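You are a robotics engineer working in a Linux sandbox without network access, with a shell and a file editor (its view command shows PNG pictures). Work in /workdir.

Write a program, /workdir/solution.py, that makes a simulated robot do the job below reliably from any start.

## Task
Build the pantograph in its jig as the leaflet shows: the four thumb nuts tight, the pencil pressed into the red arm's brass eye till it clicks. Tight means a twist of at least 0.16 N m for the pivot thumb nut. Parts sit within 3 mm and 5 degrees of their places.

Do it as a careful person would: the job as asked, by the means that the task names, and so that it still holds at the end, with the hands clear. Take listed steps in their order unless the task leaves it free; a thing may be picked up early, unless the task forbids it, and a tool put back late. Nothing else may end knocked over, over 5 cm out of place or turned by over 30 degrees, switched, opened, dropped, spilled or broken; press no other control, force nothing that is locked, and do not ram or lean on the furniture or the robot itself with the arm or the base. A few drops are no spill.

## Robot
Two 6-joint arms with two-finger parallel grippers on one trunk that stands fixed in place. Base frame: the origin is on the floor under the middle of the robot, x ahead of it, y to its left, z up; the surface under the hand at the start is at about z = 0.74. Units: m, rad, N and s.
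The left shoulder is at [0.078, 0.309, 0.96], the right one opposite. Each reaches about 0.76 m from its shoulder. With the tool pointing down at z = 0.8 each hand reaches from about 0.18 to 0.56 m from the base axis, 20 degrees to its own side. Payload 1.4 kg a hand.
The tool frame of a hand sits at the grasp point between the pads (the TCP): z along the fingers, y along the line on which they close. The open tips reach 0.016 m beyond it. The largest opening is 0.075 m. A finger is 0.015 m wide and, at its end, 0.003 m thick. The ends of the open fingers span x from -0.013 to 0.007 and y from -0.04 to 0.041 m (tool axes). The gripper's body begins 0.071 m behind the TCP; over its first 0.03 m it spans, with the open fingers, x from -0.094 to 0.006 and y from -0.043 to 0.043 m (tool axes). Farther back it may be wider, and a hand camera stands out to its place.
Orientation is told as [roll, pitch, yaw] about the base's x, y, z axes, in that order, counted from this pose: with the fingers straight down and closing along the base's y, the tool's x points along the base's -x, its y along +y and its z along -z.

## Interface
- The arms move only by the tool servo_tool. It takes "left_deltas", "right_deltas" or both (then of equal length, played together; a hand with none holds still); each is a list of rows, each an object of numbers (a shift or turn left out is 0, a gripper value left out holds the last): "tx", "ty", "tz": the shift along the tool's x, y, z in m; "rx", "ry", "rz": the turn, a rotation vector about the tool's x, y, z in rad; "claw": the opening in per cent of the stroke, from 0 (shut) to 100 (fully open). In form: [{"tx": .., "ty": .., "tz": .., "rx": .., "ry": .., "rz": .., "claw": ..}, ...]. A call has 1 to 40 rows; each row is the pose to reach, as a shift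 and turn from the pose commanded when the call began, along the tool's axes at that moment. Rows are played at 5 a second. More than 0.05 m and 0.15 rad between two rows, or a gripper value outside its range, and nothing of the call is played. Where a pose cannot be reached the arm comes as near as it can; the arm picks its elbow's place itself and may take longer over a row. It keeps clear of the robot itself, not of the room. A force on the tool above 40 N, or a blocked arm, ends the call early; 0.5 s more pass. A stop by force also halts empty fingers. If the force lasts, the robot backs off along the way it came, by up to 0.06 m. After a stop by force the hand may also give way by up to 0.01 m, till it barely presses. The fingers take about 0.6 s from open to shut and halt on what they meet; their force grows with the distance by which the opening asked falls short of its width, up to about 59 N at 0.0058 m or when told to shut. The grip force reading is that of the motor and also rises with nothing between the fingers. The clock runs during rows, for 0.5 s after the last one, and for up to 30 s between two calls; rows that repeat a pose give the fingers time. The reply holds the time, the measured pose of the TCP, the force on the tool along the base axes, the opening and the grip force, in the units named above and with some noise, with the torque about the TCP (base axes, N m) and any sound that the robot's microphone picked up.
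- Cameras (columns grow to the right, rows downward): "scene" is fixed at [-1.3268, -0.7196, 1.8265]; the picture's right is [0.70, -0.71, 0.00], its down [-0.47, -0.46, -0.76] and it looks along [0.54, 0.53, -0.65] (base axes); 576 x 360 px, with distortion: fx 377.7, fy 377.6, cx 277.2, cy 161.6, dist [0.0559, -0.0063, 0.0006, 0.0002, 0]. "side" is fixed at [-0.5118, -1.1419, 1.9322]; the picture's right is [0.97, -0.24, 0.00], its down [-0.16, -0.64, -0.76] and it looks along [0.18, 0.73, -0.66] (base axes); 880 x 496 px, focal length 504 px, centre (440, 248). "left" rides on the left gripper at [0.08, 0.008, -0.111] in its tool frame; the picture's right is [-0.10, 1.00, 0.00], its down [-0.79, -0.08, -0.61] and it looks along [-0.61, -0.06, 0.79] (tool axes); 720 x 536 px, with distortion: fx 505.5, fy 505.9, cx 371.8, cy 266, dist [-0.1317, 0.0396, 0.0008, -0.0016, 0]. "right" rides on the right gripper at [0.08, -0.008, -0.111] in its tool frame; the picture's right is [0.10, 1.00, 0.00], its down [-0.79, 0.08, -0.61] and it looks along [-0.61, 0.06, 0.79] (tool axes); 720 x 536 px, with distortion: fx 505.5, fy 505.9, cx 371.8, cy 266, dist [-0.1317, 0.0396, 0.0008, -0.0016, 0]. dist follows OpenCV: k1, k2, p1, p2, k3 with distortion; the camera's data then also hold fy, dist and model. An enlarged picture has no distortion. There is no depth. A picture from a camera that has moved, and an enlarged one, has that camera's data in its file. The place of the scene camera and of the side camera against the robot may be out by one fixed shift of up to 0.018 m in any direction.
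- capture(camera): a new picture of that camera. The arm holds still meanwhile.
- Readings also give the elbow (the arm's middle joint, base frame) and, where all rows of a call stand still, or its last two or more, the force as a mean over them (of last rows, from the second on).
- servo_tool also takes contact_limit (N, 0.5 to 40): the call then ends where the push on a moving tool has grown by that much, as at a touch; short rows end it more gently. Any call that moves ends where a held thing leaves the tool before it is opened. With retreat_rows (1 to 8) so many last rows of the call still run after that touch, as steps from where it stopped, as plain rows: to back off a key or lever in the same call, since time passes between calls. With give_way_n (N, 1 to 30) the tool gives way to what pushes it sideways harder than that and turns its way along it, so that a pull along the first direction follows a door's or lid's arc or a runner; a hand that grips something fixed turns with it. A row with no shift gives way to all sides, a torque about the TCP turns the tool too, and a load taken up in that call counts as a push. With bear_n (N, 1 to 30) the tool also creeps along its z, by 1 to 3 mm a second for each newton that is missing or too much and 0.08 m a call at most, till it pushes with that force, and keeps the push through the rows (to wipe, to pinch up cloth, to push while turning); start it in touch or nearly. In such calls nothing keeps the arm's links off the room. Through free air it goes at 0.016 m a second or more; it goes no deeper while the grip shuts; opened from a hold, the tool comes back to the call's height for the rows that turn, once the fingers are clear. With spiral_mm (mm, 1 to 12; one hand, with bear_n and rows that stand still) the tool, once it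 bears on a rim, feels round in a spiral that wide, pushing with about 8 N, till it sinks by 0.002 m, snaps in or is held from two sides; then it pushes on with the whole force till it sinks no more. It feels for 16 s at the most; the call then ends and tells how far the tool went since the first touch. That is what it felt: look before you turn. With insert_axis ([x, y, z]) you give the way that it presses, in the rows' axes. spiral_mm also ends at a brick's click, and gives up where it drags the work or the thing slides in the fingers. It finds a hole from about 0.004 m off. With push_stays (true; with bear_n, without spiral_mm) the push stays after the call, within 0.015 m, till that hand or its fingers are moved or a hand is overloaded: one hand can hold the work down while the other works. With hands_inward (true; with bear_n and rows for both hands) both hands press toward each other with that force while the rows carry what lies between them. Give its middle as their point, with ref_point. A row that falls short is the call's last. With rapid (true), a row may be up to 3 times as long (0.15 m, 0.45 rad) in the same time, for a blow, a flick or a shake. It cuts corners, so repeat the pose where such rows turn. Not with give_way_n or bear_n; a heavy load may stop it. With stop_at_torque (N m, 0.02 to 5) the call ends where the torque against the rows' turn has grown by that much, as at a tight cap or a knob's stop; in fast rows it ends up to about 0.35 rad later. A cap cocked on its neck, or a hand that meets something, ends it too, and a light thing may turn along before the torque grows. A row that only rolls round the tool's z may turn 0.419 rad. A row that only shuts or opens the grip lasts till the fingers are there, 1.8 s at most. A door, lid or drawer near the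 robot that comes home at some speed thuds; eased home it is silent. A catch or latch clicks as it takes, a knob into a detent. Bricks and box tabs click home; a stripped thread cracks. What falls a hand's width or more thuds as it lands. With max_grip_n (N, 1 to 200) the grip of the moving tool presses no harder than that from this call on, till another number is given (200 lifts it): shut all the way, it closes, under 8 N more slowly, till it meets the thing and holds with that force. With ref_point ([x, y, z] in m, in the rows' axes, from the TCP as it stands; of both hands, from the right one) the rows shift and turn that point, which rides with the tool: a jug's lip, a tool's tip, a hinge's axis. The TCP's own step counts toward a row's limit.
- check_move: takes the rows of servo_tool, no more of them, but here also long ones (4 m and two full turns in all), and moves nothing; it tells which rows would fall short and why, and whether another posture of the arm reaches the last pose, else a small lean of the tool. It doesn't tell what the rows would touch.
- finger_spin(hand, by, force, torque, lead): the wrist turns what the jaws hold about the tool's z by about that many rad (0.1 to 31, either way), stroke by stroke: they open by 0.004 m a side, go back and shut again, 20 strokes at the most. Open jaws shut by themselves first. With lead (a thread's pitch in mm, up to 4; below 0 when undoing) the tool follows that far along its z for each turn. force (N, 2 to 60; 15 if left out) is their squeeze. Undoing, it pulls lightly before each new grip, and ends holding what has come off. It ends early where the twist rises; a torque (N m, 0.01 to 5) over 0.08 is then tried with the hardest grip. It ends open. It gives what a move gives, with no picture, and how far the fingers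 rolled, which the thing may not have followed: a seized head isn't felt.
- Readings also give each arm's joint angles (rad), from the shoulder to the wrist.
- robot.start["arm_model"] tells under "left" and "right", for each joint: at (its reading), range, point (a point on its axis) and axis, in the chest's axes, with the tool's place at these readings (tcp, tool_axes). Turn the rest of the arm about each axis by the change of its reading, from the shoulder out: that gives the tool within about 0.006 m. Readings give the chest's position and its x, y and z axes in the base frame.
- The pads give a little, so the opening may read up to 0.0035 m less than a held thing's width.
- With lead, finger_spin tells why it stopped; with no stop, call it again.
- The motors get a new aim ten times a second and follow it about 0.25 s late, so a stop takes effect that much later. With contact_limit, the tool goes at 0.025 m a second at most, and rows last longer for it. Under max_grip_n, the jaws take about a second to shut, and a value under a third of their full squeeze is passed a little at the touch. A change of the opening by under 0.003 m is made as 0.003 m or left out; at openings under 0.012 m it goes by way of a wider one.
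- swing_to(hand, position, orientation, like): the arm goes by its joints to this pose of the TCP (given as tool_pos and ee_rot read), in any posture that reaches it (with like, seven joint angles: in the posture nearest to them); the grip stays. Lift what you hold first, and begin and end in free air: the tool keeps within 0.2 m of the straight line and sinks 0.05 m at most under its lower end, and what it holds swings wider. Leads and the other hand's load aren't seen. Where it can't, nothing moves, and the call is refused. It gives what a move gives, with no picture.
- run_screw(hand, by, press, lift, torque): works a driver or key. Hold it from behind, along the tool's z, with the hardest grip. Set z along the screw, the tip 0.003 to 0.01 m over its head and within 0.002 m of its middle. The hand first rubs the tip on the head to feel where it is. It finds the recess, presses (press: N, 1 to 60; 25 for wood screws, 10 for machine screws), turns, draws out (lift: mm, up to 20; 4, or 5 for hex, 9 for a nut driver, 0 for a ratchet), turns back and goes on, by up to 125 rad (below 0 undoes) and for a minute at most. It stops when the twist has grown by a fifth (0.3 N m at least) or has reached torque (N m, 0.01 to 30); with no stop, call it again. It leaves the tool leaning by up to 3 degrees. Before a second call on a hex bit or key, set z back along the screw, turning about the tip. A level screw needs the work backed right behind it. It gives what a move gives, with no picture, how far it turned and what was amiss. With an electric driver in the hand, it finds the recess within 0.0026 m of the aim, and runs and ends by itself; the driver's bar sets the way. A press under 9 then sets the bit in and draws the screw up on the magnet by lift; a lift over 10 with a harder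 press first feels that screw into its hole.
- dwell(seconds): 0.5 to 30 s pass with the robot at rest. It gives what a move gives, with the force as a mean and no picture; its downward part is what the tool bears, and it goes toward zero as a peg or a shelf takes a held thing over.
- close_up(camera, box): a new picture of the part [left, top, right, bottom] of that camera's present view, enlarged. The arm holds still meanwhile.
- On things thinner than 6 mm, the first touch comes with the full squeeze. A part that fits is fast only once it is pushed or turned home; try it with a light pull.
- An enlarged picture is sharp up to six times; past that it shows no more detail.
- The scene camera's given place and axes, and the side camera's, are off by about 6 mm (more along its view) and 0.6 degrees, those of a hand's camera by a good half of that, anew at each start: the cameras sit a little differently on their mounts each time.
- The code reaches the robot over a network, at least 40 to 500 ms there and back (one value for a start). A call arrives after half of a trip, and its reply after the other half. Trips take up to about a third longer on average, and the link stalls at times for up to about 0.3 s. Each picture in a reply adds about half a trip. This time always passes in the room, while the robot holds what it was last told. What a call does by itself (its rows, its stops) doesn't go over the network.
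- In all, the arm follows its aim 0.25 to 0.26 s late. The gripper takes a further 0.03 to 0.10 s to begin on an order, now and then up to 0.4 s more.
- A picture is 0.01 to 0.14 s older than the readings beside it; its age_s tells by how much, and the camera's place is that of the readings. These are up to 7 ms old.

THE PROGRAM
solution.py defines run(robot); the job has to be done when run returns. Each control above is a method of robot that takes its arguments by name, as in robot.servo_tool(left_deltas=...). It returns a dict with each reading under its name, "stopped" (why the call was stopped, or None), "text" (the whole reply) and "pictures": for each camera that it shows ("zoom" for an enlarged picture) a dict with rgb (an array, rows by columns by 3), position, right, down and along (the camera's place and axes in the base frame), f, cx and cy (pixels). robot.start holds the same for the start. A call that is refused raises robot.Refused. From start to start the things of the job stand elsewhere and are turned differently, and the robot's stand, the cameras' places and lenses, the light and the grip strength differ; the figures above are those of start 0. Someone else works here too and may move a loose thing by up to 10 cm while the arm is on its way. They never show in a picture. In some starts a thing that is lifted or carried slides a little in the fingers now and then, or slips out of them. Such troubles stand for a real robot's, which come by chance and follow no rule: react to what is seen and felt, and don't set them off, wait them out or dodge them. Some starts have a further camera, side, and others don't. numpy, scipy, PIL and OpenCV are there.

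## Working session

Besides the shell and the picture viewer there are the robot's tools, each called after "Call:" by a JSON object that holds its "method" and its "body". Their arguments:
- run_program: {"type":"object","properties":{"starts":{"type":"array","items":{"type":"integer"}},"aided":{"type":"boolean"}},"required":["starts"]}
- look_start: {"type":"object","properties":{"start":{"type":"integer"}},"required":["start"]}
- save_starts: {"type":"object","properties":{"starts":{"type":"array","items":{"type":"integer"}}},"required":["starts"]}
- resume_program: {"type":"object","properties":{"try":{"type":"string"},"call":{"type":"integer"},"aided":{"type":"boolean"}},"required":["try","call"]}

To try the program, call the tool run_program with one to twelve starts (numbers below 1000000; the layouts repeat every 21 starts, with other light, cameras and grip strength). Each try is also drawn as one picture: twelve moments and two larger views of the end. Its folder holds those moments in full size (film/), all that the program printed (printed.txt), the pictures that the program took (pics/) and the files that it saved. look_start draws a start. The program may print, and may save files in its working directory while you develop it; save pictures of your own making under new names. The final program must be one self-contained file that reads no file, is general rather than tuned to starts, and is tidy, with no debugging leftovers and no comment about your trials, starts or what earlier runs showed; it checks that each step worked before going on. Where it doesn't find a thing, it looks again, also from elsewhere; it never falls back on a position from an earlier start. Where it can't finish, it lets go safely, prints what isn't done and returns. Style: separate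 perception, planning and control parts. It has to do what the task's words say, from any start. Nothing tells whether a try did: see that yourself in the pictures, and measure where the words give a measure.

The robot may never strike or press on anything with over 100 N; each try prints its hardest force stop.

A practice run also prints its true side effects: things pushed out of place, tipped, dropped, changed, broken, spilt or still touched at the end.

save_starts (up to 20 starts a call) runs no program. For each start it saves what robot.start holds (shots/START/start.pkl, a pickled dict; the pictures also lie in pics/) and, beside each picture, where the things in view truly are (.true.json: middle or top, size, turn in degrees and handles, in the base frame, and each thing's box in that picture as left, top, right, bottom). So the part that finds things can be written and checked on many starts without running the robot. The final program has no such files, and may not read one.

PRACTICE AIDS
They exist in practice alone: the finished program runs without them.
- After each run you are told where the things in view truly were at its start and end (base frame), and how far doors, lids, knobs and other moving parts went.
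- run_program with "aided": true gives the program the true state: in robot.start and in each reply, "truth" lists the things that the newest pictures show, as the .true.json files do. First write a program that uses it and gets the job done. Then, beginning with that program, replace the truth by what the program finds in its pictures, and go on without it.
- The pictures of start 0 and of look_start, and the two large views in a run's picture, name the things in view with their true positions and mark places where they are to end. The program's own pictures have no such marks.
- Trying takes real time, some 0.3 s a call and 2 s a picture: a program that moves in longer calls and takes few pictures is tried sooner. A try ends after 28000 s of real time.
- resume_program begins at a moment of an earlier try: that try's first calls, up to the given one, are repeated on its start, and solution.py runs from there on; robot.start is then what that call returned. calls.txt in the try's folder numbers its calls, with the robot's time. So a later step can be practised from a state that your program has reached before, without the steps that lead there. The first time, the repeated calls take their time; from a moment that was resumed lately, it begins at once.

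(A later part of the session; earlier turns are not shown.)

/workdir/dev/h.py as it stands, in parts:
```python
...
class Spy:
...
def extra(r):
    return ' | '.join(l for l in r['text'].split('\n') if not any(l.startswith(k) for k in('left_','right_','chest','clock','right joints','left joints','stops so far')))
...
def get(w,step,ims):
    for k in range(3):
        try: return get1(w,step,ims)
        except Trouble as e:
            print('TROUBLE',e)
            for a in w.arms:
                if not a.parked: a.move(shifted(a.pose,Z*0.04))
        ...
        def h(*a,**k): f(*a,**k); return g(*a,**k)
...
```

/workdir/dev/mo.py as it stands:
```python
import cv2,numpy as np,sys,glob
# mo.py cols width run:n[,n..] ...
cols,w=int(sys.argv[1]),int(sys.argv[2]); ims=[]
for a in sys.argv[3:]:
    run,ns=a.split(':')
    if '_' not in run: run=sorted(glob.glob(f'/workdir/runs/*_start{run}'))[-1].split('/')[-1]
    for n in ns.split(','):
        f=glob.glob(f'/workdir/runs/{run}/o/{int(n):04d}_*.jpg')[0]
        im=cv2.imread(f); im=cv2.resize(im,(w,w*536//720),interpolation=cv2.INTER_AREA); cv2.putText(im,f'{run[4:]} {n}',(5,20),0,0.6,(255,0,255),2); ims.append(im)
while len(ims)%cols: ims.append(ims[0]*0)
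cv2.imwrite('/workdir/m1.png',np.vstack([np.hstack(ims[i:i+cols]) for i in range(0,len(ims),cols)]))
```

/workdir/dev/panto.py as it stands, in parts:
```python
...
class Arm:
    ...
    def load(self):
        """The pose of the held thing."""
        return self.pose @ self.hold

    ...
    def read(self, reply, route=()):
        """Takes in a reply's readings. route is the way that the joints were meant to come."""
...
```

View /workdir/m1.png

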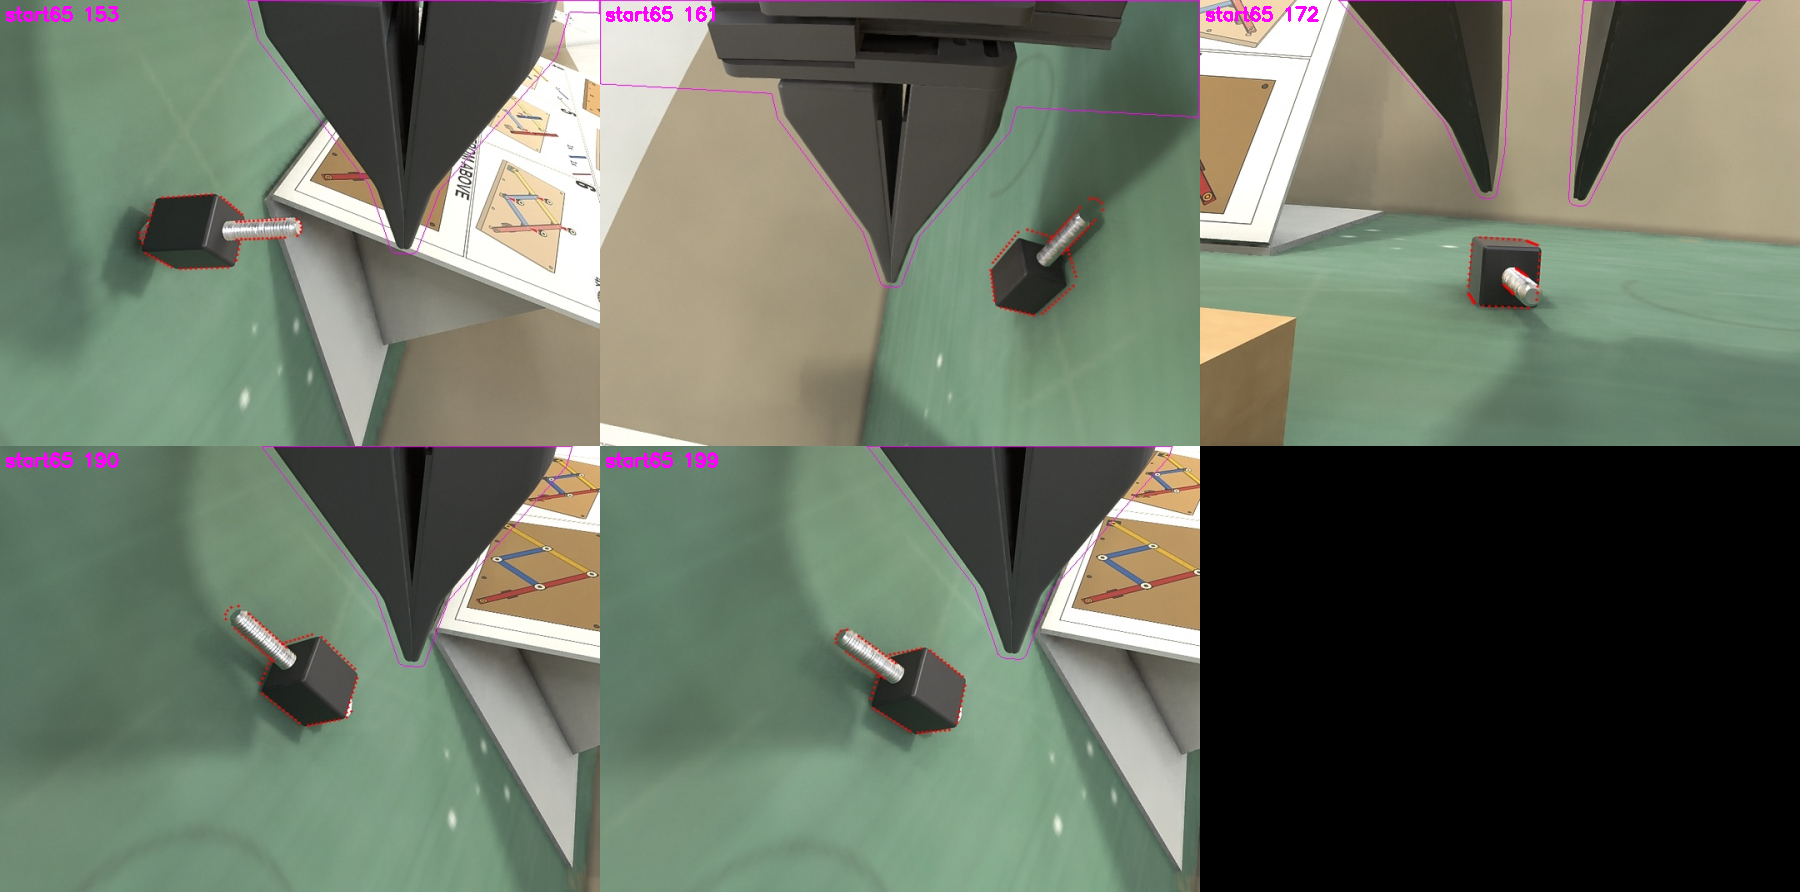

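```bash
cd /workdir; for s in 67 69; do echo == $s; dev/pl 049_start$s '1,200p' 150 | grep -v "hold\|seated\|work\|prepared"; done; dev/pl 049_start57 '35,60p' 170; dev/pl 049_start57 '1,200p' | tail -22
```

```text
== 67
[17 30s] survey
[53 117s] STEP far
[57 127s]  pick pivot post 0.78 right final 4.4 0.006  [ 576 -270  790] L50 y31 -> [653 -27 794] L50 y15 
[60 134s]   measure pivot post 0.82 81 [ 2.5  1.2 -1.1] [ 581.7 -265.8  738.8] yaw 16 tilt 0.2
[79 160s]   nofix
[79 160s] STEP left
[81 164s]   nofix
[82 164s]  pick pivot post 0.79 right final 4.3 0.018  [ 719 -390  775] L50 y-30 -> [546  64 779] L50 y0 
[85 171s]   nofix
[85 171s]   measure pivot post 0.9 84 [ 0.5 -3.5 -1. ] [ 724.  -396.3  738.9] yaw 61 tilt 0.8
[103 198s] STEP right
[105 202s]  inspect: not seen pivot post [ 443.1 -278.   779. ] True
[105 202s]  pick pivot post 0.82 right final 6.0 0.018  [ 450 -277  775] L21 y13 -> [ 547 -116  780] L20 y0 
[109 208s]   measure pivot post 0.97 30 [ 0.4  0.5 -0.6] [ 454.8 -275.8  739.3] yaw 13 tilt 0.8
[129 234s] STEP anchor
[131 241s]   nofix
[132 241s]  drag anchor block 0.74 right [ 800 -267  792] L68 y-96 -> [ 740 -274  792] L68 y-97 
[134 254s]   nofix
[135 254s]   measure anchor block 0.77 148 [ 5.2 -3.7  1. ] [ 811.6 -274.4  740.5] yaw 31 tilt 0.4
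[141 266s]  pick anchor block 0.78 right final 5.3 0.006  [ 747 -280  786] L55 y-1 -> [441 150 790] L54 y60 
[144 273s]   nofix
[144 273s]   measure anchor block 0.81 124 [ 1.1 -1.3 -0.9] [ 753.7 -281.   738.7] yaw 29 tilt 0.7
[168 306s] STEP tracer
[171 320s]  pick tracer post 0.71 right RELAY 12.9 0.032 rough [ 740 -237  760] L56 y14 -> False lying
[174 335s]   measure tracer post 0.78 78 [ 1.1 -0.2 -0.2] [ 742.1 -252.7  749.1] yaw -130 tilt 90.8
[190 368s]  pick tracer post 0.67 left RELAY 9.5 0.018  [470  42 778] L10 y-86 -> [473  52 778] L10 y30 lying
[194 374s]   measure tracer post 0.83 73 [ 0.1 -0.3 -0.4] [471.6  20.  768.2] yaw -142 tilt 91.0
[208 402s]  pick tracer post 0.72 left final 6.1 0.006  [450  40 779] L32 y-151 -> [433 -26 788] L58 y0 lying
[212 407s]   measure tracer post 0.82 64 [-0.4  0.  -1.7] [488.3  62.2 767.1] yaw 101 tilt 90.8
RESULT 446s {} undone ['yellow arm', 'lower link', 'red arm', 'upper link', 'far nut', 'left nut', 'right nut', 'tracer nut', 'pencil', 'far joint', '
== 69
[17 29s] survey
[35 72s] STEP far
[38 77s]  pick pivot post 0.66 left final 4.3 0.006  [ 433 -252  790] L50 y-50 -> [649  38 794] L50 y-27 
[41 84s]   nofix
[41 84s]   measure pivot post 0.87 83 [ 1.3 -3.9 -2.7] [ 437.8 -258.8  737.2] yaw 71 tilt 0.4
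[67 122s] STEP left
[72 134s]  pick pivot post 0.5 right final 5.6 0.006  [706 -61 789] L59 y28 -> [538 117 793] L58 y33 
[75 141s]   nofix
[75 141s]   measure pivot post 0.45 61 [-1.1  0.9  1.8] [708.8 -58.5 741.8] yaw -10 tilt 0.4
left: the pivot post is not where it was
[75 141s] REGROUP [('right', None, 0.0185)]
[76 143s] STEP left
[79 148s]  pick pivot post 0.56 right final 7.9 0.006  [701 -63 789] L56 y20 -> [537 118 793] L54 y18 
[82 153s]   nofix
[82 153s]   measure pivot post 0.54 60 [ 1.9  0.1 -0.8] [708.4 -60.5 739. ] yaw -3 tilt 2.0
[91 165s]   nofix
[101 179s] STEP right
[104 185s]  drag pivot post 0.64 right [716 -24 767] L54 y-76 -> [ 698 -160  767] L54 y-87 lying
[106 194s]   nofix
[107 194s]   measure pivot post 0.54 66 [ 4.7  1.2 -0.6] [719.5 -11.8 747.9] yaw -0 tilt 88.7
[120 227s]  inspect: not seen pivot post [ 717.  -159.7  748.3] False
[120 227s]  drag pivot post 0.55 right [703 -73 768] L50 y-79 -> [ 713 -211  768] L50 y-91 lying
[122 245s]   nofix
[123 245s]   measure pivot post 0.93 50 [ 1.1 -1.1 -1.3] [692.4 -67.6 747.5] yaw -116 tilt 90.0
[130 274s]  inspect: not seen pivot post [ 719.3 -217.3  747.5] False
[130 274s]  pick pivot post 0.49 right RELAY 13.9 0.032 rough [ 707 -132  764] L50 y23 -> False lying
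[133 292s]   measure pivot post 0.64 38 [-0.7 -0.6 -0.3] [ 693.7 -121.5  748.5] yaw 18 tilt 89.8
[149 324s]  pick pivot post 0.71 left RELAY 9.8 0.018  [462 -44 778] L20 y-26 -> [465 110 778] L20 y-117 lying
[153 331s]   measure pivot post 0.94 66 [ 0.6 -0.6 -0.8] [448.9 -37.6 768.1] yaw -151 tilt 90.3
[167 352s]  pick pivot post 0.66 left final 6.0 0.006  [453  85 779] L34 y-117 -> [541 -61 788] L58 y3 lying
[171 357s]   measure pivot post 0.66 86 [-0.1  0.6 -0.5] [472.8 125.8 768.9] yaw 106 tilt 90.9
[187 382s] STEP anchor
[192 393s]  pick anchor block 0.8 right final 5.7 0.006  [ 750 -329  786] L58 y12 -> [425 200 790] L58 y33 
[195 400s]   nofix
[195 400s]   measure anchor block 0.83 125 [ 2.4  2.5 -3.3] [ 756.3 -325.8  736.7] yaw 71 tilt 0.4
[203 414s]   nofix
[220 434s] STEP tracer
[220 434s] seek [ 754.  -328.1  755. ]
[222 439s]   nofix
[224 444s]  pick tracer post 0.79 right RELAY 13.0 0.018  [ 639 -203  758] L40 y-12 -> [461 102 778] L41 y63 lying
[227 451s]   measure tracer post 0.95 73 [ 2.2 -0.6 -0.6] [ 664.6 -208.4  747.9] yaw 6 tilt 90.1
[243 482s]  pick tracer post 0.67 left final 5.7 0.006  [448  84 780] L30 y-117 -> [428  22 788] L58 y3 lying
[247 487s]   measure tracer post 0.74 73 [ 0.4 -0.9 -1.7] [468.  121.8 766.5] yaw 12 tilt 90.4
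RESULT 527s {'left': 1} undone ['yellow arm', 'lower link', 'red arm', 'upper link', 'far nut', 'left nut', 'right nut', 'tracer nut', 'pencil', 'far 
[153 308s]   seated anchor block 0.92 86 [ 0.3 -0.3 -1.4]
[153 308s] STEP tracer
[157 320s]   nofix
[157 320s]  pick tracer post 0.76 right RELAY 10.9 0.018  [ 496 -161  759] L28 y-71 -> [469  56 779] L28 y27 lying
[160 329s]   nofix
[161 329s]   measure tracer post 0.83 77 [ 0.3 -2.9 -1.1] [ 504.5 -186.5  747.9] yaw -34 tilt 90.8
[169 343s]   hold 0.93 43 [-0.9  0.4 -0.3] [-0.1  1.4  0. ] 0.0172
[170 347s]   work [ 24.4 -76.3   8.6] tilt 89.7 [0.8, -0.8, 2.8] 
[176 365s]  pick tracer post 0.66 left final 5.4 0.006  [445  42 777] L44 y-151 -> [440 131 794] L41 y-3 lying
[180 370s]   measure tracer post 0.8 78 [ 0.7 -0.1 -1.1] [489.7  65.7 766.2] yaw -165 tilt 86.7
[189 387s]   hold 0.71 59 [-3.2 -0.2  3.9] [0.2 2.2 0. ] 0.0044
[192 389s]   hold 0.83 60 [ 7.2 -0.2  2.8] [ -0.2 -20.6  -0. ] 0.0044
[195 401s]   work [-6.1  8.8 -7.9] tilt 0.4 [0.2, 0.6, 6.5] 
[199 405s]   seated tracer post 0.66 63 [-0.   0.3 -0.7]
RESULT 413s {} undone ['yellow arm', 'lower link', 'red arm', 'upper link', 'far nut', 'left nut', 'right nut', 'tracer nut', 'pencil', 'far joint', 'left joint', 'right 
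[127 261s]   seated pivot post 0.84 56 [ 0.2 -0.3 -0.7]
[127 261s] STEP anchor
[131 275s]  pick anchor block 0.79 left final 2.0 0.032  [373  29 775] L0 y-59 -> [453 311 780] L0 y-3 
[135 281s]   measure anchor block 0.83 121 [ 0.5 -0.8 -1.8] [373.8  26.7 737.3] yaw 31 tilt 0.6
[143 294s]   hold 0.77 121 [-2.4 -0.2 -4.1] [-0.1  0.9  0.3] 0.0317
[146 296s]   hold 0.78 121 [-2.4 -0.3 -4. ] [-0.1  0.9  0.4] 0.0317
[149 305s]   work [-15.3 164.3 -16.3] tilt 0.1 [0.4, 0.1, 9.3] 
[153 308s]   seated anchor block 0.92 86 [ 0.3 -0.3 -1.4]
[153 308s] STEP tracer
[157 320s]   nofix
[157 320s]  pick tracer post 0.76 right RELAY 10.9 0.018  [ 496 -161  759] L28 y-71 -> [469  56 779] L28 y27 lying
[160 329s]   nofix
[161 329s]   measure tracer post 0.83 77 [ 0.3 -2.9 -1.1] [ 504.5 -186.5  747.9] yaw -34 tilt 90.8
[169 343s]   hold 0.93 43 [-0.9  0.4 -0.3] [-0.1  1.4  0. ] 0.0172
[170 347s]   work [ 24.4 -76.3   8.6] tilt 89.7 [0.8, -0.8, 2.8] 
[176 365s]  pick tracer post 0.66 left final 5.4 0.006  [445  42 777] L44 y-151 -> [440 131 794] L41 y-3 lying
[180 370s]   measure tracer post 0.8 78 [ 0.7 -0.1 -1.1] [489.7  65.7 766.2] yaw -165 tilt 86.7
[189 387s]   hold 0.71 59 [-3.2 -0.2  3.9] [0.2 2.2 0. ] 0.0044
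[192 389s]   hold 0.83 60 [ 7.2 -0.2  2.8] [ -0.2 -20.6  -0. ] 0.0044
[195 401s]   work [-6.1  8.8 -7.9] tilt 0.4 [0.2, 0.6, 6.5] 
[199 405s]   seated tracer post 0.66 63 [-0.   0.3 -0.7]
RESULT 413s {} undone ['yellow arm', 'lower link', 'red arm', 'upper link', 'far nut', 'left nut', 'right nut', 'tracer nut', 'pencil', 'far joint', 'left joint', 'right 
```

```bash
cd /workdir; python dev/mo.py 3 600 049_start57:189,192,199 049_start69:75,82,133; ls runs/049_start57/film
```

```text
00_0s.png
01_28s.png
02_48s.png
03_78s.png
04_98s.png
05_132s.png
06_156s.png
07_199s.png
08_238s.png
09_298s.png
10_350s.png
11_413s.png
```

View /workdir/m1.png

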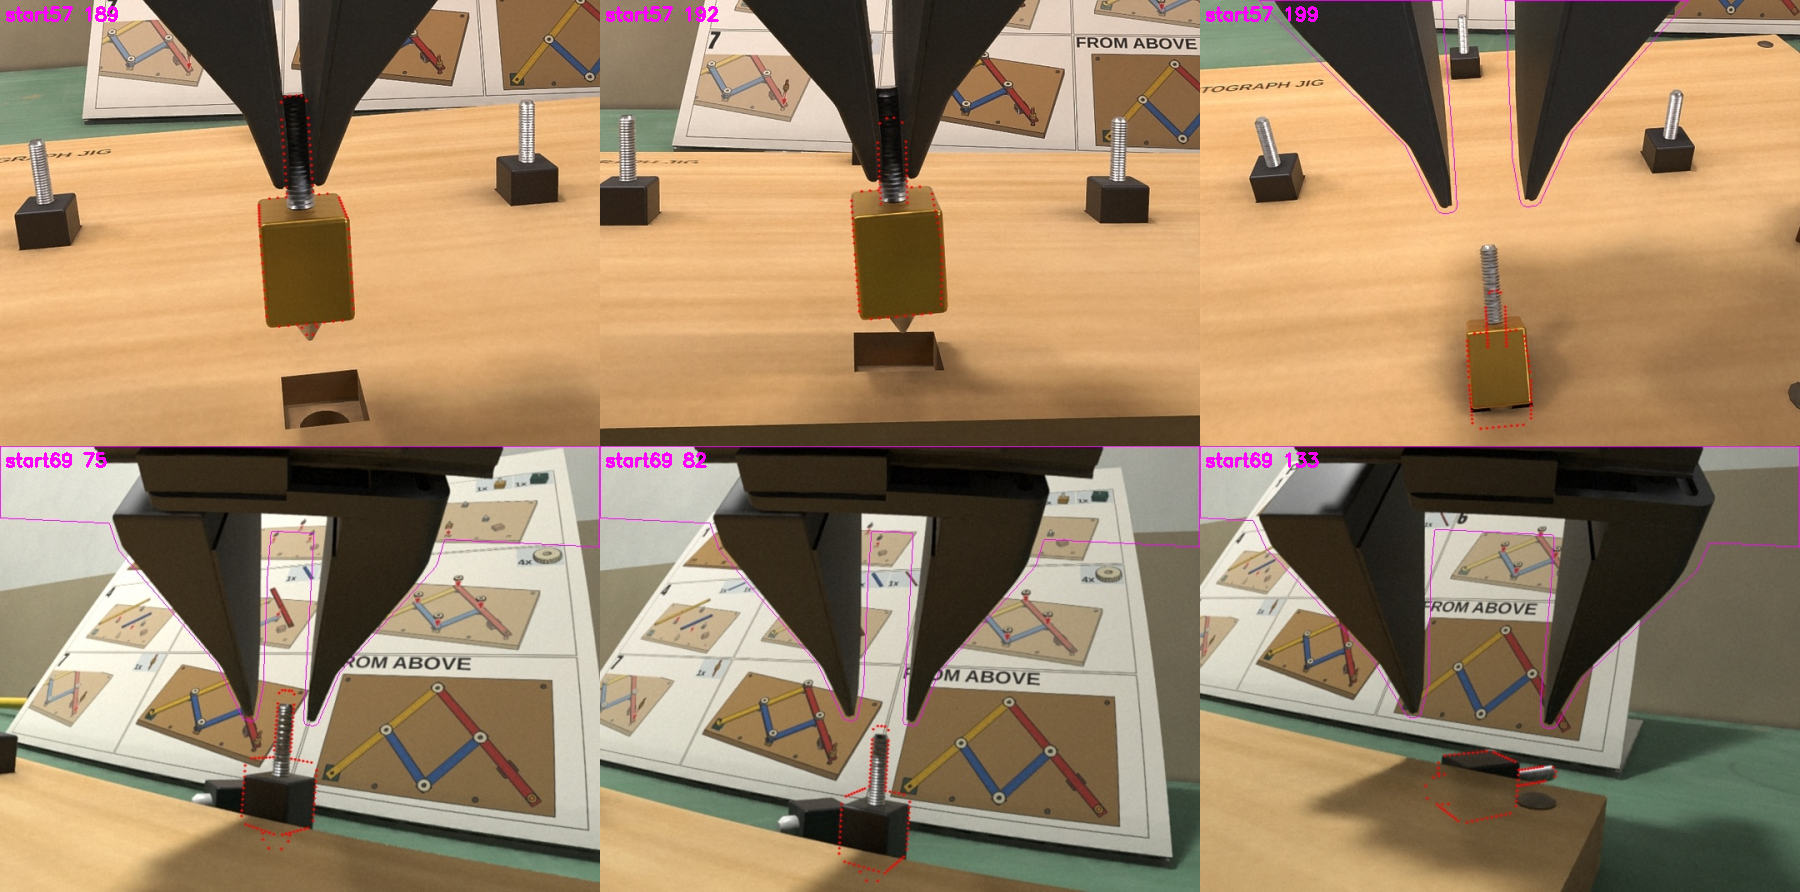

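```bash
cd /workdir; cat dev/h1.py; cat dev/h2.py; cat dev/h3.py; for s in 55 56 59 60; do echo == $s; dev/pl 049_start$s '1,200p' 150 | grep -v "prepared\|nofix" | grep -B6 -A1 "^[a-z]" ; done
```

```text
"""Replays locate_held in sequence: h1.py glob kinds"""
exec(open('/workdir/dev/h.py').read())
import re
ims=[];rows=[]; kinds=sys.argv[2].split(',')
for R in sorted(glob.glob('/workdir/runs/'+sys.argv[1])):
    run=R.split('/')[-1]; old={}; last=None
    for l in open(R+'/printed.txt'):
        m=re.match(r'\[(\d+) \d+s\]   hold (.*)',l)
        if m: old[int(m[1])]=m[2]
    for f in sorted(glob.glob(R+'/cases/*_held.z')):
        c=case(run,f); arm=c.arm
        if not any(k in arm.held.kind for k in kinds): continue
        same=last is not None and np.allclose(last[0],arm.taken_at)
        if same: arm.hold=last[1]
        fit=locate_held(arm,c.data); d=to_twist(fit.pose@arm.grasp.tool); last=(arm.taken_at,fit.pose if fit.support>0.6 else arm.hold)
        step=to_twist(inv(arm.hold)@fit.pose)
        print(run[4:],c.n,'+' if same else ' ',f'L{np.degrees(np.arcsin(-(arm.grasp.tool)[2,0])):.0f} w{arm.grasp.width*1000:.0f}','|',old.get(c.n),'|',round(fit.support,2),fit.count,mm(d[:3]),np.round(np.degrees(d[3:]),1),'|',round(norm(step[:3])*1000,1))
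"""Draws hold fits, supported edges green: h2.py run:call .."""
exec(open('/workdir/dev/h.py').read())
ims=[]
for a in sys.argv[1:]:
    run,n=a.split(':'); run=run if '_' in run else sorted(glob.glob(f'/workdir/runs/*_start{run}/cases'))[-1].split('/')[-2]
    c=case(run,int(n),'held'); arm=c.arm; fit=locate_held(arm,c.data); shape=arm.held.shape
    pads=fingers(arm.grasp.width+0.0008); p=tool_picture(arm,c.data).without(pads,4,pads)
    pts,pix,nor,w=seek_edges(p,shape.edges(apply(inv(fit.pose),p.eye)),fit.pose,2)
    at=p.project(apply(fit.pose,pts)); ok=(w>0.3)&(abs(((pix-at)*nor).sum(1))<1)
    im=np.ascontiguousarray((255*(p.rgb[...,::-1]/255.)**0.6).astype(np.uint8))
    for q,o in zip(at,ok): cv2.circle(im,tuple(np.round(q).astype(int)),2,(0,255,0) if o else (0,0,255),-1)
    im=np.ascontiguousarray(im[::-1,::-1][:,160:560]); d=to_twist(fit.pose@arm.grasp.tool)
    cv2.putText(im,f'{a} {fit.support:.2f} {mm(d[:3])} {np.degrees(d[4]):.0f}',(3,16),0,.5,(0,255,255),2); ims.append(im)
montage(ims,4,'/workdir/m1.png')
"""Replays measure / measure_seated: h3.py glob tag"""
exec(open('/workdir/dev/h.py').read())
import re
tag=sys.argv[2]
for R in sorted(glob.glob('/workdir/runs/'+sys.argv[1])):
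    run=R.split('/')[-1]; old={}
    for l in open(R+'/printed.txt'):
        m=re.match(r'\[(\d+) \d+s\]   '+tag+r' [a-z ]*(.*?\])',l)
        if m: old[int(m[1])]=m[2]
    for f in sorted(glob.glob(R+f'/cases/*_{tag}.z')):
        c=case(run,f); t=c.thing; S=c.scene
        if tag=='seated':
            fit=S.measure_seated(c.pic,t,c.T); off=apply(fit.pose,t.shape.middle)-apply(c.T,t.shape.middle)
        else:
            arm=next(a for a in c.job.arms if not a.parked); fit=S.measure(c.pic,S.materials(arm,c.pic),t)
            if fit is None: continue
            off=fit.pose[:3,3]-t.pose[:3,3]
        print(run[4:],c.n,t.kind,'|',old.get(c.n),'|',round(fit.support,2),fit.count,mm(off),'|',round(np.degrees(np.arcsin(unit(c.pic.eye-t.middle)[2]))))
== 55
[123 244s]   hold 0.89 60 [2.8 0.3 3.2] [ 1.4 -4.  -1.1] 0.0169
[126 246s]   hold 0.98 59 [2.7 0.3 3.1] [ 1.5 -3.9 -1.2] 0.0169
[130 254s]   work [100.4  98.6  -9.5] tilt 0.4 [-2.9, 0.0, 4.4] 
[134 257s]   seated pivot post 0.44 66 [0.1 0.2 2.7]
[137 260s]   seated pivot post 0.44 57 [0.  1.1 2.3]
[140 262s]   seated pivot post 0.34 55 [0.2 0.7 0.3]
left: the pivot post does not sit in its place
[140 262s] REGROUP [('left', None, 0.0746)]
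--
[231 379s]   hold 0.91 44 [-1.7  0.1 -1.5] [-0.   0.3 -1.2] 0.0042
[241 392s]   work [103.2  82.7   9.6] tilt 2.2 [-4.5, 0.0, 19.3] 
[245 396s]   hold 0.91 43 [-1.6  0.  -1.3] [-0.2 -0.1 -1.4] 0.0042
[255 409s]   work [102.8  98.7   9.2] tilt 2.5 [-2.9, 1.2, 19.6] 
[259 413s]   hold 0.88 43 [-1.8  0.1 -1.4] [-0.1  0.4 -1.5] 0.0042
[269 427s]   work [85.9 82.4  9.9] tilt 2.5 [-7.7, -0.9, 21.6] 
left: the pivot post does not go into its socket
[270 429s] REGROUP [('left', 'pivot post', 0.0042)]
--
[368 562s]  pick tracer post 0.8 left RELAY 15.2 0.018  [628 128 759] L30 y-61 -> [369 292 779] L35 y62 lying
[372 569s]   measure tracer post 0.77 75 [-0.9 -1.2  1.3] [641.2 101.7 748.5] yaw 125 tilt 88.1
[382 583s]   hold 0.78 42 [ 3.2 -0.   2.3] [ 0.2 -0.1  0.2] 0.0169
[383 586s]   work [23.1 74.3  9. ] tilt 89.7 [-1.0, 0.2, 5.4] 
[387 597s]  pick tracer post 0.66 left final 7.9 0.006  [360 278 779] L42 y-118 -> [348 229 790] L48 y-88 lying
[391 602s]   measure tracer post 0.66 71 [-0.8  0.5 -0.9] [380.6 319.1 768. ] yaw 25 tilt 91.8
tracer: the left arm was stopped: stopped in row 1 (left hand): the force on the tool passed its limit at 40 N 
[399 610s] REGROUP [('left', None, 0.0)]
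[400 612s] STEP tracer
[402 617s]  pick tracer post 0.69 left final 9.7 0.006  [377 273 779] L42 y-91 -> [348 229 790] L48 y-88 lying
[406 624s]   measure tracer post 0.78 67 [-0.3  0.2  0.5] [376.9 319.1 769.4] yaw 128 tilt 94.9
tracer: the fingers closed to 0.0000 m on the tracer post
[421 639s] REGROUP [('left', None, 0.0178)]
[422 642s] STEP tracer
[424 647s]  pick tracer post 0.56 left final 10.3 0.006  [375 274 779] L41 y-91 -> [348 229 790] L48 y-88 lying
[428 654s]   measure tracer post 0.86 71 [ 0.2 -0.1 -2.2] [376.7 319.1 766.3] yaw -3 tilt 90.0
[444 672s]   hold 0.97 56 [-5.1 -0.1  6.4] [-0.7  4.2 -0.3] 0.0044
tracer: the tracer post does not go into its socket
[444 672s] REGROUP [('left', 'tracer post', 0.0044)]
== 56
[201 357s]   work [-20.5 163.5 -19.7] tilt 0.7 [-0.2, 2.0, 9.4] 
[204 360s]   seated anchor block 0.47 89 [-1.3  0.4  2.1]
[207 362s]   seated anchor block 0.9 94 [-0.4  0.9 -0.7]
[207 362s] STEP tracer
[209 370s]  pick tracer post 0.65 right final 3.6 0.006  [ 449 -201  772] L13 y21 -> [380  75 794] L50 y89 lying
[213 374s]   measure tracer post 0.49 85 [-0.5  0.3 -2.3] [ 408.4 -214.5  742. ] yaw 38 tilt 64.0
tracer: the tracer post is not where it was
[213 374s] REGROUP [('right', None, 0.0177)]
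== 59
[95 183s]   hold 0.87 62 [-0.1 -0.2 -0.6] [ 0.2  0.4 -0.2] 0.0044
[97 189s]   work [97.7 81.2 -8.8] tilt 0.1 [-3.3, -1.1, 7.0] 
[100 192s]   seated pivot post 0.96 43 [-0.1  0.   0.1]
[100 192s] STEP right
[102 199s]  pick pivot post 0.77 left RELAY 9.9 0.018  [609 369 758] L29 y4 -> [356 389 779] L28 y89 lying
[105 206s]   measure pivot post 0.21 53 [ 6.  13.3  3. ] [601.2 381.2 751.5] yaw 61 tilt 89.4
right: the pivot post is not where it was
[105 206s] REGROUP [('left', None, 0.0295)]
== 60
[197 456s]  pick tracer post 0.53 left RELAY 8.8 0.018  [404 169 779] L2 y-43 -> [411 170 779] L0 y-88 lying
[201 463s]   measure tracer post 0.66 80 [ 0.9  0.  -0.3] [391.9 180.5 768.7] yaw -126 tilt 89.7
[212 478s]   hold 0.81 48 [-1.9 -0.2  1.4] [-0.1 -0.2  0.1] 0.0172
[213 482s]   work [24.8 74.8  7.6] tilt 89.7 [0.2, 0.2, 4.4] 
[217 490s]  pick tracer post 0.54 left final 5.5 0.006  [410 143 780] L31 y-86 -> [379  84 788] L58 y2 lying
[221 496s]   measure tracer post 0.84 74 [ 0.7  0.1 -1.5] [408.  187.5 767. ] yaw 14 tilt 90.6
tracer: the left arm was stopped: stopped in row 5 (left hand): the held thing left the tool
[227 506s] REGROUP [('left', 'tracer post', 0.0)]
```

```bash
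cd /workdir; dev/pl 049_start55 '16,75p' 140 | grep -v nofix; python dev/mo.py 4 450 049_start55:134,137,140,231,391,406,428,444 049_start56:204,213 049_start59:105 049_start60:221
```

```text
[110 226s]  pick pivot post 0.72 left final 2.4 0.018  [339 -37 775] L21 y-86 -> [448 312 780] L20 y2 
[114 232s]   measure pivot post 0.84 78 [ 0.  -2.6 -0. ] [338.5 -44.  739.9] yaw 94 tilt 0.1
[123 244s]   hold 0.89 60 [2.8 0.3 3.2] [ 1.4 -4.  -1.1] 0.0169
[126 246s]   hold 0.98 59 [2.7 0.3 3.1] [ 1.5 -3.9 -1.2] 0.0169
[130 254s]   work [100.4  98.6  -9.5] tilt 0.4 [-2.9, 0.0, 4.4] 
[134 257s]   seated pivot post 0.44 66 [0.1 0.2 2.7]
[137 260s]   seated pivot post 0.44 57 [0.  1.1 2.3]
[140 262s]   seated pivot post 0.34 55 [0.2 0.7 0.3]
left: the pivot post does not sit in its place
[140 262s] REGROUP [('left', None, 0.0746)]
[141 265s] STEP left
[143 268s]  inspect: not seen pivot post [454.3 312.4 761.5] False
[145 273s]  pick pivot post 0.68 left final 3.3 0.006  [302 203 790] L20 y-93 -> [449 314 795] L20 y-28 
[149 279s]   measure pivot post 0.83 77 [ 0.3 -1.7 -1.9] [301.8 196.9 738.1] yaw 28 tilt 0.7
[158 290s]   hold 0.97 43 [-1.9 -0.  -1.4] [-0.1  0.2 -0.4] 0.0042
[161 292s]   hold 0.94 43 [-1.7  0.1 -1.6] [ 0.2  0.  -0.1] 0.0042
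[171 306s]   work [85.2 97.7  9.9] tilt 2.6 [-6.1, 0.5, 21.2] 
[175 309s]   hold 0.91 43 [-1.4  0.1 -1.2] [ 0.1 -0.6 -0.9] 0.0042
[185 323s]   work [103.1  81.5   9.9] tilt 2.2 [-2.3, 0.1, 21.1] 
[189 326s]   hold 0.94 44 [-1.8  0.1 -1.7] [ 0.2  0.4 -0.7] 0.0042
[199 340s]   work [102.7  98.7   9.8] tilt 2.4 [-3.8, 1.7, 20.9] 
[203 344s]   hold 0.88 43 [-1.4  0.1 -1.4] [ 0.1 -0.5 -1.2] 0.0042
[213 358s]   work [85.6 82.1  9.6] tilt 2.4 [-8.3, -1.3, 21.5] 
[217 361s]   hold 0.85 43 [-1.5  0.1 -1.3] [-0.  -0.3 -1.4] 0.0042
[227 375s]   work [85.9 98.1  9.2] tilt 2.6 [-6.7, 0.4, 20.6] 
[231 379s]   hold 0.91 44 [-1.7  0.1 -1.5] [-0.   0.3 -1.2] 0.0042
[241 392s]   work [103.2  82.7   9.6] tilt 2.2 [-4.5, 0.0, 19.3] 
[245 396s]   hold 0.91 43 [-1.6  0.  -1.3] [-0.2 -0.1 -1.4] 0.0042
[255 409s]   work [102.8  98.7   9.2] tilt 2.5 [-2.9, 1.2, 19.6] 
[259 413s]   hold 0.88 43 [-1.8  0.1 -1.4] [-0.1  0.4 -1.5] 0.0042
[269 427s]   work [85.9 82.4  9.9] tilt 2.5 [-7.7, -0.9, 21.6] 
left: the pivot post does not go into its socket
[270 429s] REGROUP [('left', 'pivot post', 0.0042)]
[274 433s]   hold 0.95 43 [-2.  -0.1 -1.9] [-0.4  1.4 -1.3] 0.0042
[275 436s]   work [24.  75.4 26.5] tilt 3.5 [0.5, -1.2, 2.9] 
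[277 439s] STEP right
[279 442s]  pick pivot post 0.7 left final 2.4 0.018  [364 291 795] L20 y34 -> [455 133 780] L20 y2 
[283 448s]   measure pivot post 0.89 77 [ 1.1  1.4 -2.1] [368.8 294.2 757.8] yaw 35 tilt 0.1
[292 458s]   hold 0.88 56 [-1.2 -0.   0.5] [ 0.  0. -0.] 0.0169
[295 460s]   hold 0.76 56 [-1.5 -0.   0.7] [0.  0.  0.1] 0.0169
[299 469s]   work [ 96.8 -78.   -3.2] tilt 0.7 [-4.6, 2.6, 10.2] 
[303 472s]   hold 0.91 54 [-0.5 -0.   1.2] [-0.  -3.7  0. ] 0.0169
[306 480s]   work [119.4 -98.4 -10.4] tilt 0.7 [2.2, -1.3, 5.2] 
[310 483s]   seated pivot post 0.86 62 [ 0.3 -0.1 -0.8]
[310 483s] STEP left
[312 488s]  pick pivot post 0.57 left final 2.8 0.018  [447 313 779] L36 y3 -> [448 312 780] L35 y2 
[316 494s]   measure pivot post 0.87 66 [-0.1 -0.7  0.1] [452.  312.7 744. ] yaw 2 tilt 0.4
[325 503s]   hold 0.78 62 [-0.7 -0.1  2.1] [-0.3  0.6  0.2] 0.0167
[328 505s]   hold 0.83 62 [-0.8 -0.1  2.2] [-0.5  0.7  0.3] 0.0167
[332 514s]   work [99.2 99.1 -9. ] tilt 0.1 [-1.8, -0.3, 3.8] 
[336 517s]   seated pivot post 0.84 66 [ 0.3  0.  -0.1]
[336 517s] STEP anchor
[338 522s]  pick anchor block 0.73 left final 2.5 0.032  [305  17 777] L21 y-29 -> [341 399 781] L20 y2 
[342 527s]   measure anchor block 0.52 117 [-0.8 -0.1 -0.7] [304.8  16.5 738.6] yaw 60 tilt 2.6
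[352 540s]   hold 0.78 117 [-1.7 -0.2  1.5] [-0.6 -0.7 -0.2] 0.0317
[355 542s]   hold 0.8 117 [-1.7 -0.2  1.4] [-0.5 -0.3 -0.3] 0.0317
[362 552s]   work [-14.2 164.5 -20.8] tilt 0.6 [-0.3, -0.4, 5.4] 
[366 555s]   seated anchor block 0.93 88 [ 0.3 -0.2 -1.3]
[366 555s] STEP tracer
```

View /workdir/m1.png

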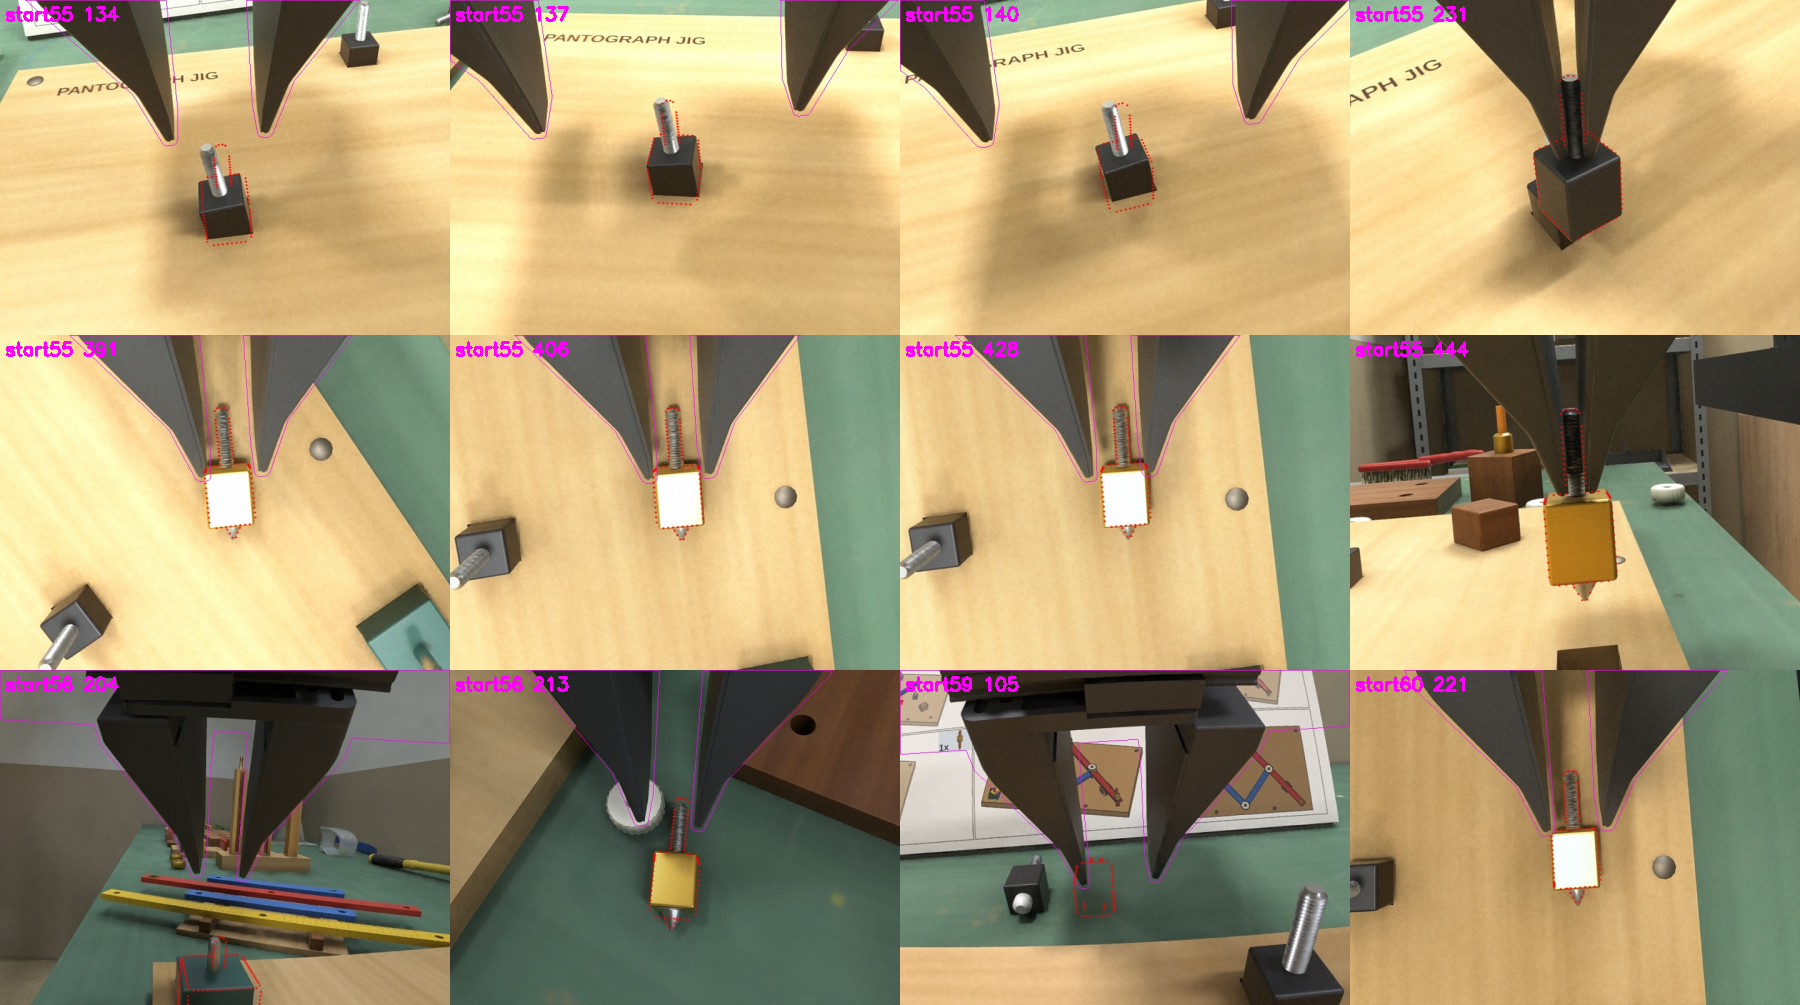

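```bash
cd /workdir; cat > dev/lg2.py <<'EOF'
exec(open('/workdir/dev/h.py').read())
np.set_printoptions(precision=4,suppress=True,linewidth=200)
run,a,b=sys.argv[1],int(sys.argv[2]),int(sys.argv[3])
log=pickle.load(open(f'/workdir/runs/{run}/log.pkl','rb'))
for n,name,kw,r in log:
    if a<=n<=b and name in('servo_tool','swing_to'):
        side='right' if 'right_deltas' in kw or kw.get('hand')=='right' else 'left'
        rows=kw.get(side+'_deltas',[])
        print(n,name[:5],side[0],len(rows),rows and rows[-1].get('claw') and round(rows[-1]['claw']),np.round(np.array(r[side+'_tool_pos'])*1000,1),np.round(np.delete(r[side+'_joint angles'],2),2),r[side+'_contact_force'],r[side+'_opening'],extra(r)[:90])
EOF
python dev/lg2.py 049_start55 388 444;  python dev/lg2.py 049_start60 218 228; python dev/lg2.py 049_start55 126 132
```

```text
388 servo l 9 24 [347.7 288.  816.9] [ 0.55  0.38  2.44  0.3   2.26 -1.51] [0.5, 0.1, 1.6] 0.0176 
389 servo l 3 None [347.2 290.5 795.1] [ 0.54  0.47  2.45  0.2   2.26 -1.51] [0.7, -0.9, 0.7] 0.0176 
392 servo l 1 None [351.  286.9 794.2] [ 0.55  0.48  2.45  0.17  2.27 -1.51] [-1.0, 0.5, 1.8] 0.0176 
393 servo l 1 None [350.7 288.4 791.6] [ 0.55  0.49  2.45  0.16  2.27 -1.51] [-0.8, -0.3, 1.1] 0.0176 
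394 servo l 4 None [351.1 287.4 780.8] [ 0.56  0.56  2.43  0.13  2.31 -1.48] [-4.0, 1.6, 8.7] 0.0176 
395 servo l 1 None [355.7 285.3 781.6] [ 0.56  0.56  2.43  0.1   2.31 -1.47] [0.5, 0.9, -0.5] 0.0176 
396 servo l 1 None [358.4 284.  781.5] [ 0.56  0.56  2.43  0.08  2.3  -1.47] [-0.9, -0.2, 0.7] 0.0176 
397 servo l 5 None [357.1 284.2 779.7] [ 0.56  0.57  2.43  0.08  2.31 -1.47] [-4.0, 0.6, 13.8] 0.0176 
398 servo l 1 0.0 [359.4 282.8 782.4] [ 0.56  0.57  2.42  0.09  2.32 -1.47] [-1.4, -2.5, 6.0] 0.0 stopped in row 1 (left hand): the force on the tool passed its limit at 40 N (the readings
399 swing l 0 [] [359.4 282.7 782.7] [ 0.56  0.57  2.42  0.09  2.32 -1.47] [-2.5, -0.2, 2.0] 0.0 
400 servo l 8 16 [359.1 283.6 827.7] [ 0.56  0.38  2.42  0.28  2.32 -1.47] [0.2, 0.6, -1.9] 0.0121 
401 servo l 9 100 [366.2 302.1 841.6] [ 0.28  0.28  2.17  0.68  1.83 -1.46] [-1.7, -0.3, -1.9] 0.075 
403 servo l 8 24 [363.3 282.5 814.4] [ 0.48  0.7   1.9   0.91  2.17 -1.  ] [-2.5, 2.5, 0.6] 0.0176 
404 servo l 3 None [364.  284.6 793. ] [ 0.47  0.76  1.91  0.84  2.17 -1.  ] [-0.3, -0.7, 0.6] 0.0176 
407 servo l 1 None [361.5 282.  787.2] [ 0.49  0.79  1.91  0.84  2.19 -1.  ] [-1.1, 0.5, 1.9] 0.0176 
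408 servo l 1 None [363. 283. 789.] [ 0.49  0.78  1.91  0.84  2.21 -1.  ] [0.0, 0.5, 0.8] 0.0176 
409 servo l 1 None [363.9 283.2 789.8] [ 0.5   0.79  1.91  0.84  2.22 -1.  ] [0.1, 0.4, 1.1] 0.0176 
410 servo l 4 None [363.8 283.6 787. ] [ 0.5   0.86  1.84  0.92  2.24 -0.96] [-4.2, 1.0, 9.0] 0.0174 
411 servo l 1 None [364.6 282.9 787.8] [ 0.5   0.85  1.84  0.92  2.23 -0.96] [-2.6, -0.6, 4.2] 0.0174 
412 servo l 1 None [364.6 282.7 787.8] [ 0.5   0.85  1.84  0.92  2.23 -0.96] [-1.2, -0.5, 4.3] 0.0174 
413 servo l 1 None [364.8 282.2 787.3] [ 0.5   0.85  1.84  0.92  2.23 -0.96] [0.6, -0.4, 4.2] 0.0174 
414 servo l 1 None [364.8 282.2 787.3] [ 0.5   0.85  1.84  0.92  2.23 -0.96] [-1.4, -0.2, 4.6] 0.0174 
415 servo l 1 None [364.8 282.1 787.2] [ 0.5   0.85  1.84  0.91  2.23 -0.96] [-0.7, 0.4, 3.5] 0.0174 
416 servo l 1 None [364.6 282.4 787.3] [ 0.5   0.85  1.84  0.92  2.23 -0.96] [-1.4, 0.3, 3.8] 0.0174 
417 servo l 1 None [364.6 282.4 787.3] [ 0.5   0.85  1.84  0.92  2.23 -0.96] [-1.8, 0.7, 4.1] 0.0176 
418 servo l 1 None [364.6 282.3 787.2] [ 0.5   0.85  1.84  0.92  2.23 -0.96] [-1.1, 0.9, 3.6] 0.0176 
419 servo l 5 None [364.7 283.3 788.8] [ 0.51  0.87  1.82  0.94  2.26 -0.95] [-2.0, -1.8, 15.0] 0.0176 
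420 servo l 1 0.0 [370.1 282.4 787.7] [ 0.5   0.88  1.81  0.92  2.28 -0.94] [0.5, -2.2, 14.8] 0.0 
421 servo l 3 24 [370.  283.  791.4] [ 0.51  0.87  1.81  0.94  2.28 -0.94] [-1.1, -0.2, 2.3] 0.0178 
422 servo l 8 40 [368.4 284.5 835. ] [ 0.5   0.75  1.82  1.06  2.28 -0.94] [0.2, -0.5, -1.3] 0.0299 
423 servo l 10 100 [375.2 299.7 842.7] [ 0.24  0.46  1.89  0.9   1.8  -1.04] [3.8, -1.6, -0.2] 0.0748 
425 servo l 9 24 [363.1 282.5 815.1] [ 0.48  0.65  1.97  0.82  2.19 -0.98] [-0.2, 0.3, 1.4] 0.018 
426 servo l 3 None [364.7 284.5 793.3] [ 0.48  0.71  1.97  0.74  2.19 -0.99] [0.7, -1.9, 0.9] 0.018 
429 servo l 1 None [362.7 285.  788.8] [ 0.48  0.72  1.97  0.74  2.19 -0.99] [-0.4, 0.9, 1.5] 0.018 
430 servo l 3 None [365.4 282.2 775.7] [ 0.48  0.78  1.94  0.73  2.19 -0.98] [-2.9, 1.7, 3.3] 0.018 
431 servo l 1 None [365.5 282.5 776.7] [ 0.48  0.78  1.94  0.73  2.19 -0.98] [-1.0, 2.0, 1.0] 0.018 
432 servo l 1 None [365.7 282.3 776.6] [ 0.48  0.78  1.94  0.73  2.19 -0.99] [-0.6, 0.5, 2.1] 0.018 
433 servo l 1 None [366.  282.6 776.5] [ 0.48  0.78  1.94  0.73  2.19 -0.99] [0.1, -0.1, 1.3] 0.018 
434 servo l 1 None [366.3 282.7 776.3] [ 0.48  0.78  1.94  0.73  2.19 -0.99] [-0.4, 0.3, 2.1] 0.018 
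435 servo l 1 None [366.3 282.7 776.3] [ 0.48  0.78  1.94  0.73  2.19 -0.99] [0.2, -1.1, 0.4] 0.018 
436 servo l 1 None [366.3 282.7 776.3] [ 0.48  0.78  1.95  0.73  2.19 -0.99] [-0.2, -0.8, 1.9] 0.018 
437 servo l 1 None [366.3 282.7 776.3] [ 0.48  0.78  1.95  0.72  2.19 -0.99] [0.1, -0.3, 0.8] 0.018 
438 servo l 1 None [366.4 282.8 776.2] [ 0.48  0.78  1.95  0.72  2.19 -0.99] [-0.5, -0.5, 1.5] 0.018 
439 servo l 5 None [365.3 283.4 775.3] [ 0.48  0.78  1.95  0.73  2.19 -0.99] [-0.7, 0.8, 7.6] 0.0178 
440 servo l 1 0.0 [362.6 283.8 775.1] [ 0.48  0.78  1.94  0.74  2.18 -0.99] [-2.0, 1.6, 7.1] 0.0044 
441 servo l 5 None [363.8 283.4 811.6] [ 0.48  0.68  1.94  0.84  2.19 -0.98] [-0.8, -0.4, -2.0] 0.0044 
442 servo l 20 None [342.7 252.7 830. ] [-0.18  0.31  2.22  0.76  0.72 -1.78] [-0.1, -0.1, 0.7] 0.0044 
218 servo l 13 24 [409.6 140.6 822.3] [ 0.67  1.01  1.15  1.34  1.98 -0.75] [0.4, -0.1, 0.8] 0.0185 
219 servo l 3 None [411.3 141.8 798.3] [ 0.67  1.06  1.17  1.28  1.98 -0.75] [-0.5, -0.2, 0.4] 0.0185 
222 servo l 1 None [411.2 140.4 795.2] [ 0.68  1.07  1.17  1.27  1.99 -0.75] [-1.1, 1.6, 0.8] 0.0185 
223 servo l 3 None [413.9 138.4 780.4] [ 0.68  1.09  1.18  1.22  2.01 -0.75] [1.7, -1.0, 1.5] 0.0185 
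224 servo l 5 None [413.1 140.1 777.6] [ 0.68  1.1   1.19  1.21  2.01 -0.75] [-2.6, 3.2, 2.9] 0.0183 
225 servo l 1 0.0 [412.2 140.5 777.2] [ 0.68  1.1   1.19  1.22  2.01 -0.75] [-3.3, 2.5, 3.4] 0.0044 
226 servo l 5 None [412.1 141.2 820.4] [ 0.68  1.02  1.16  1.33  2.01 -0.75] [-0.7, -0.2, -2.8] 0.0 stopped in row 5 (left hand): the held thing left the tool; the commanded pose is now the 
227 swing l 0 [] [411.7 141.5 819.9] [ 0.68  1.02  1.16  1.33  2.01 -0.75] [-0.6, 1.1, 0.5] 0.0 
228 servo l 4 100 [412.7 143.5 851.2] [ 0.68  0.97  1.13  1.4   2.01 -0.75] [-1.3, 0.6, -2.4] 0.0745 
127 servo l 3 None [451.3 321.6 797.5] [-0.1   0.47  2.03  0.22  1.44 -0.06] [0.6, 0.2, 1.1] 0.0169 
128 servo l 1 None [453.3 322.4 798.9] [-0.11  0.47  2.03  0.22  1.44 -0.06] [-0.2, 0.0, 1.0] 0.0169 
129 servo l 1 None [451.9 322.4 798.7] [-0.11  0.47  2.03  0.22  1.44 -0.06] [-1.5, 0.5, -1.5] 0.0169 
130 servo l 23 None [451.8 320.7 782.7] [-0.06  0.56  1.93  0.32  1.55 -0.04] [-2.9, 0.0, 4.4] 0.0169 
131 servo l 3 40 [452.5 320.9 784. ] [-0.06  0.56  1.93  0.32  1.55 -0.04] [-0.7, 0.0, -0.3] 0.0299 
132 servo l 5 None [451.6 321.9 827.4] [-0.06  0.46  1.87  0.48  1.55 -0.04] [-1.0, 0.1, -2.0] 0.0299 
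```

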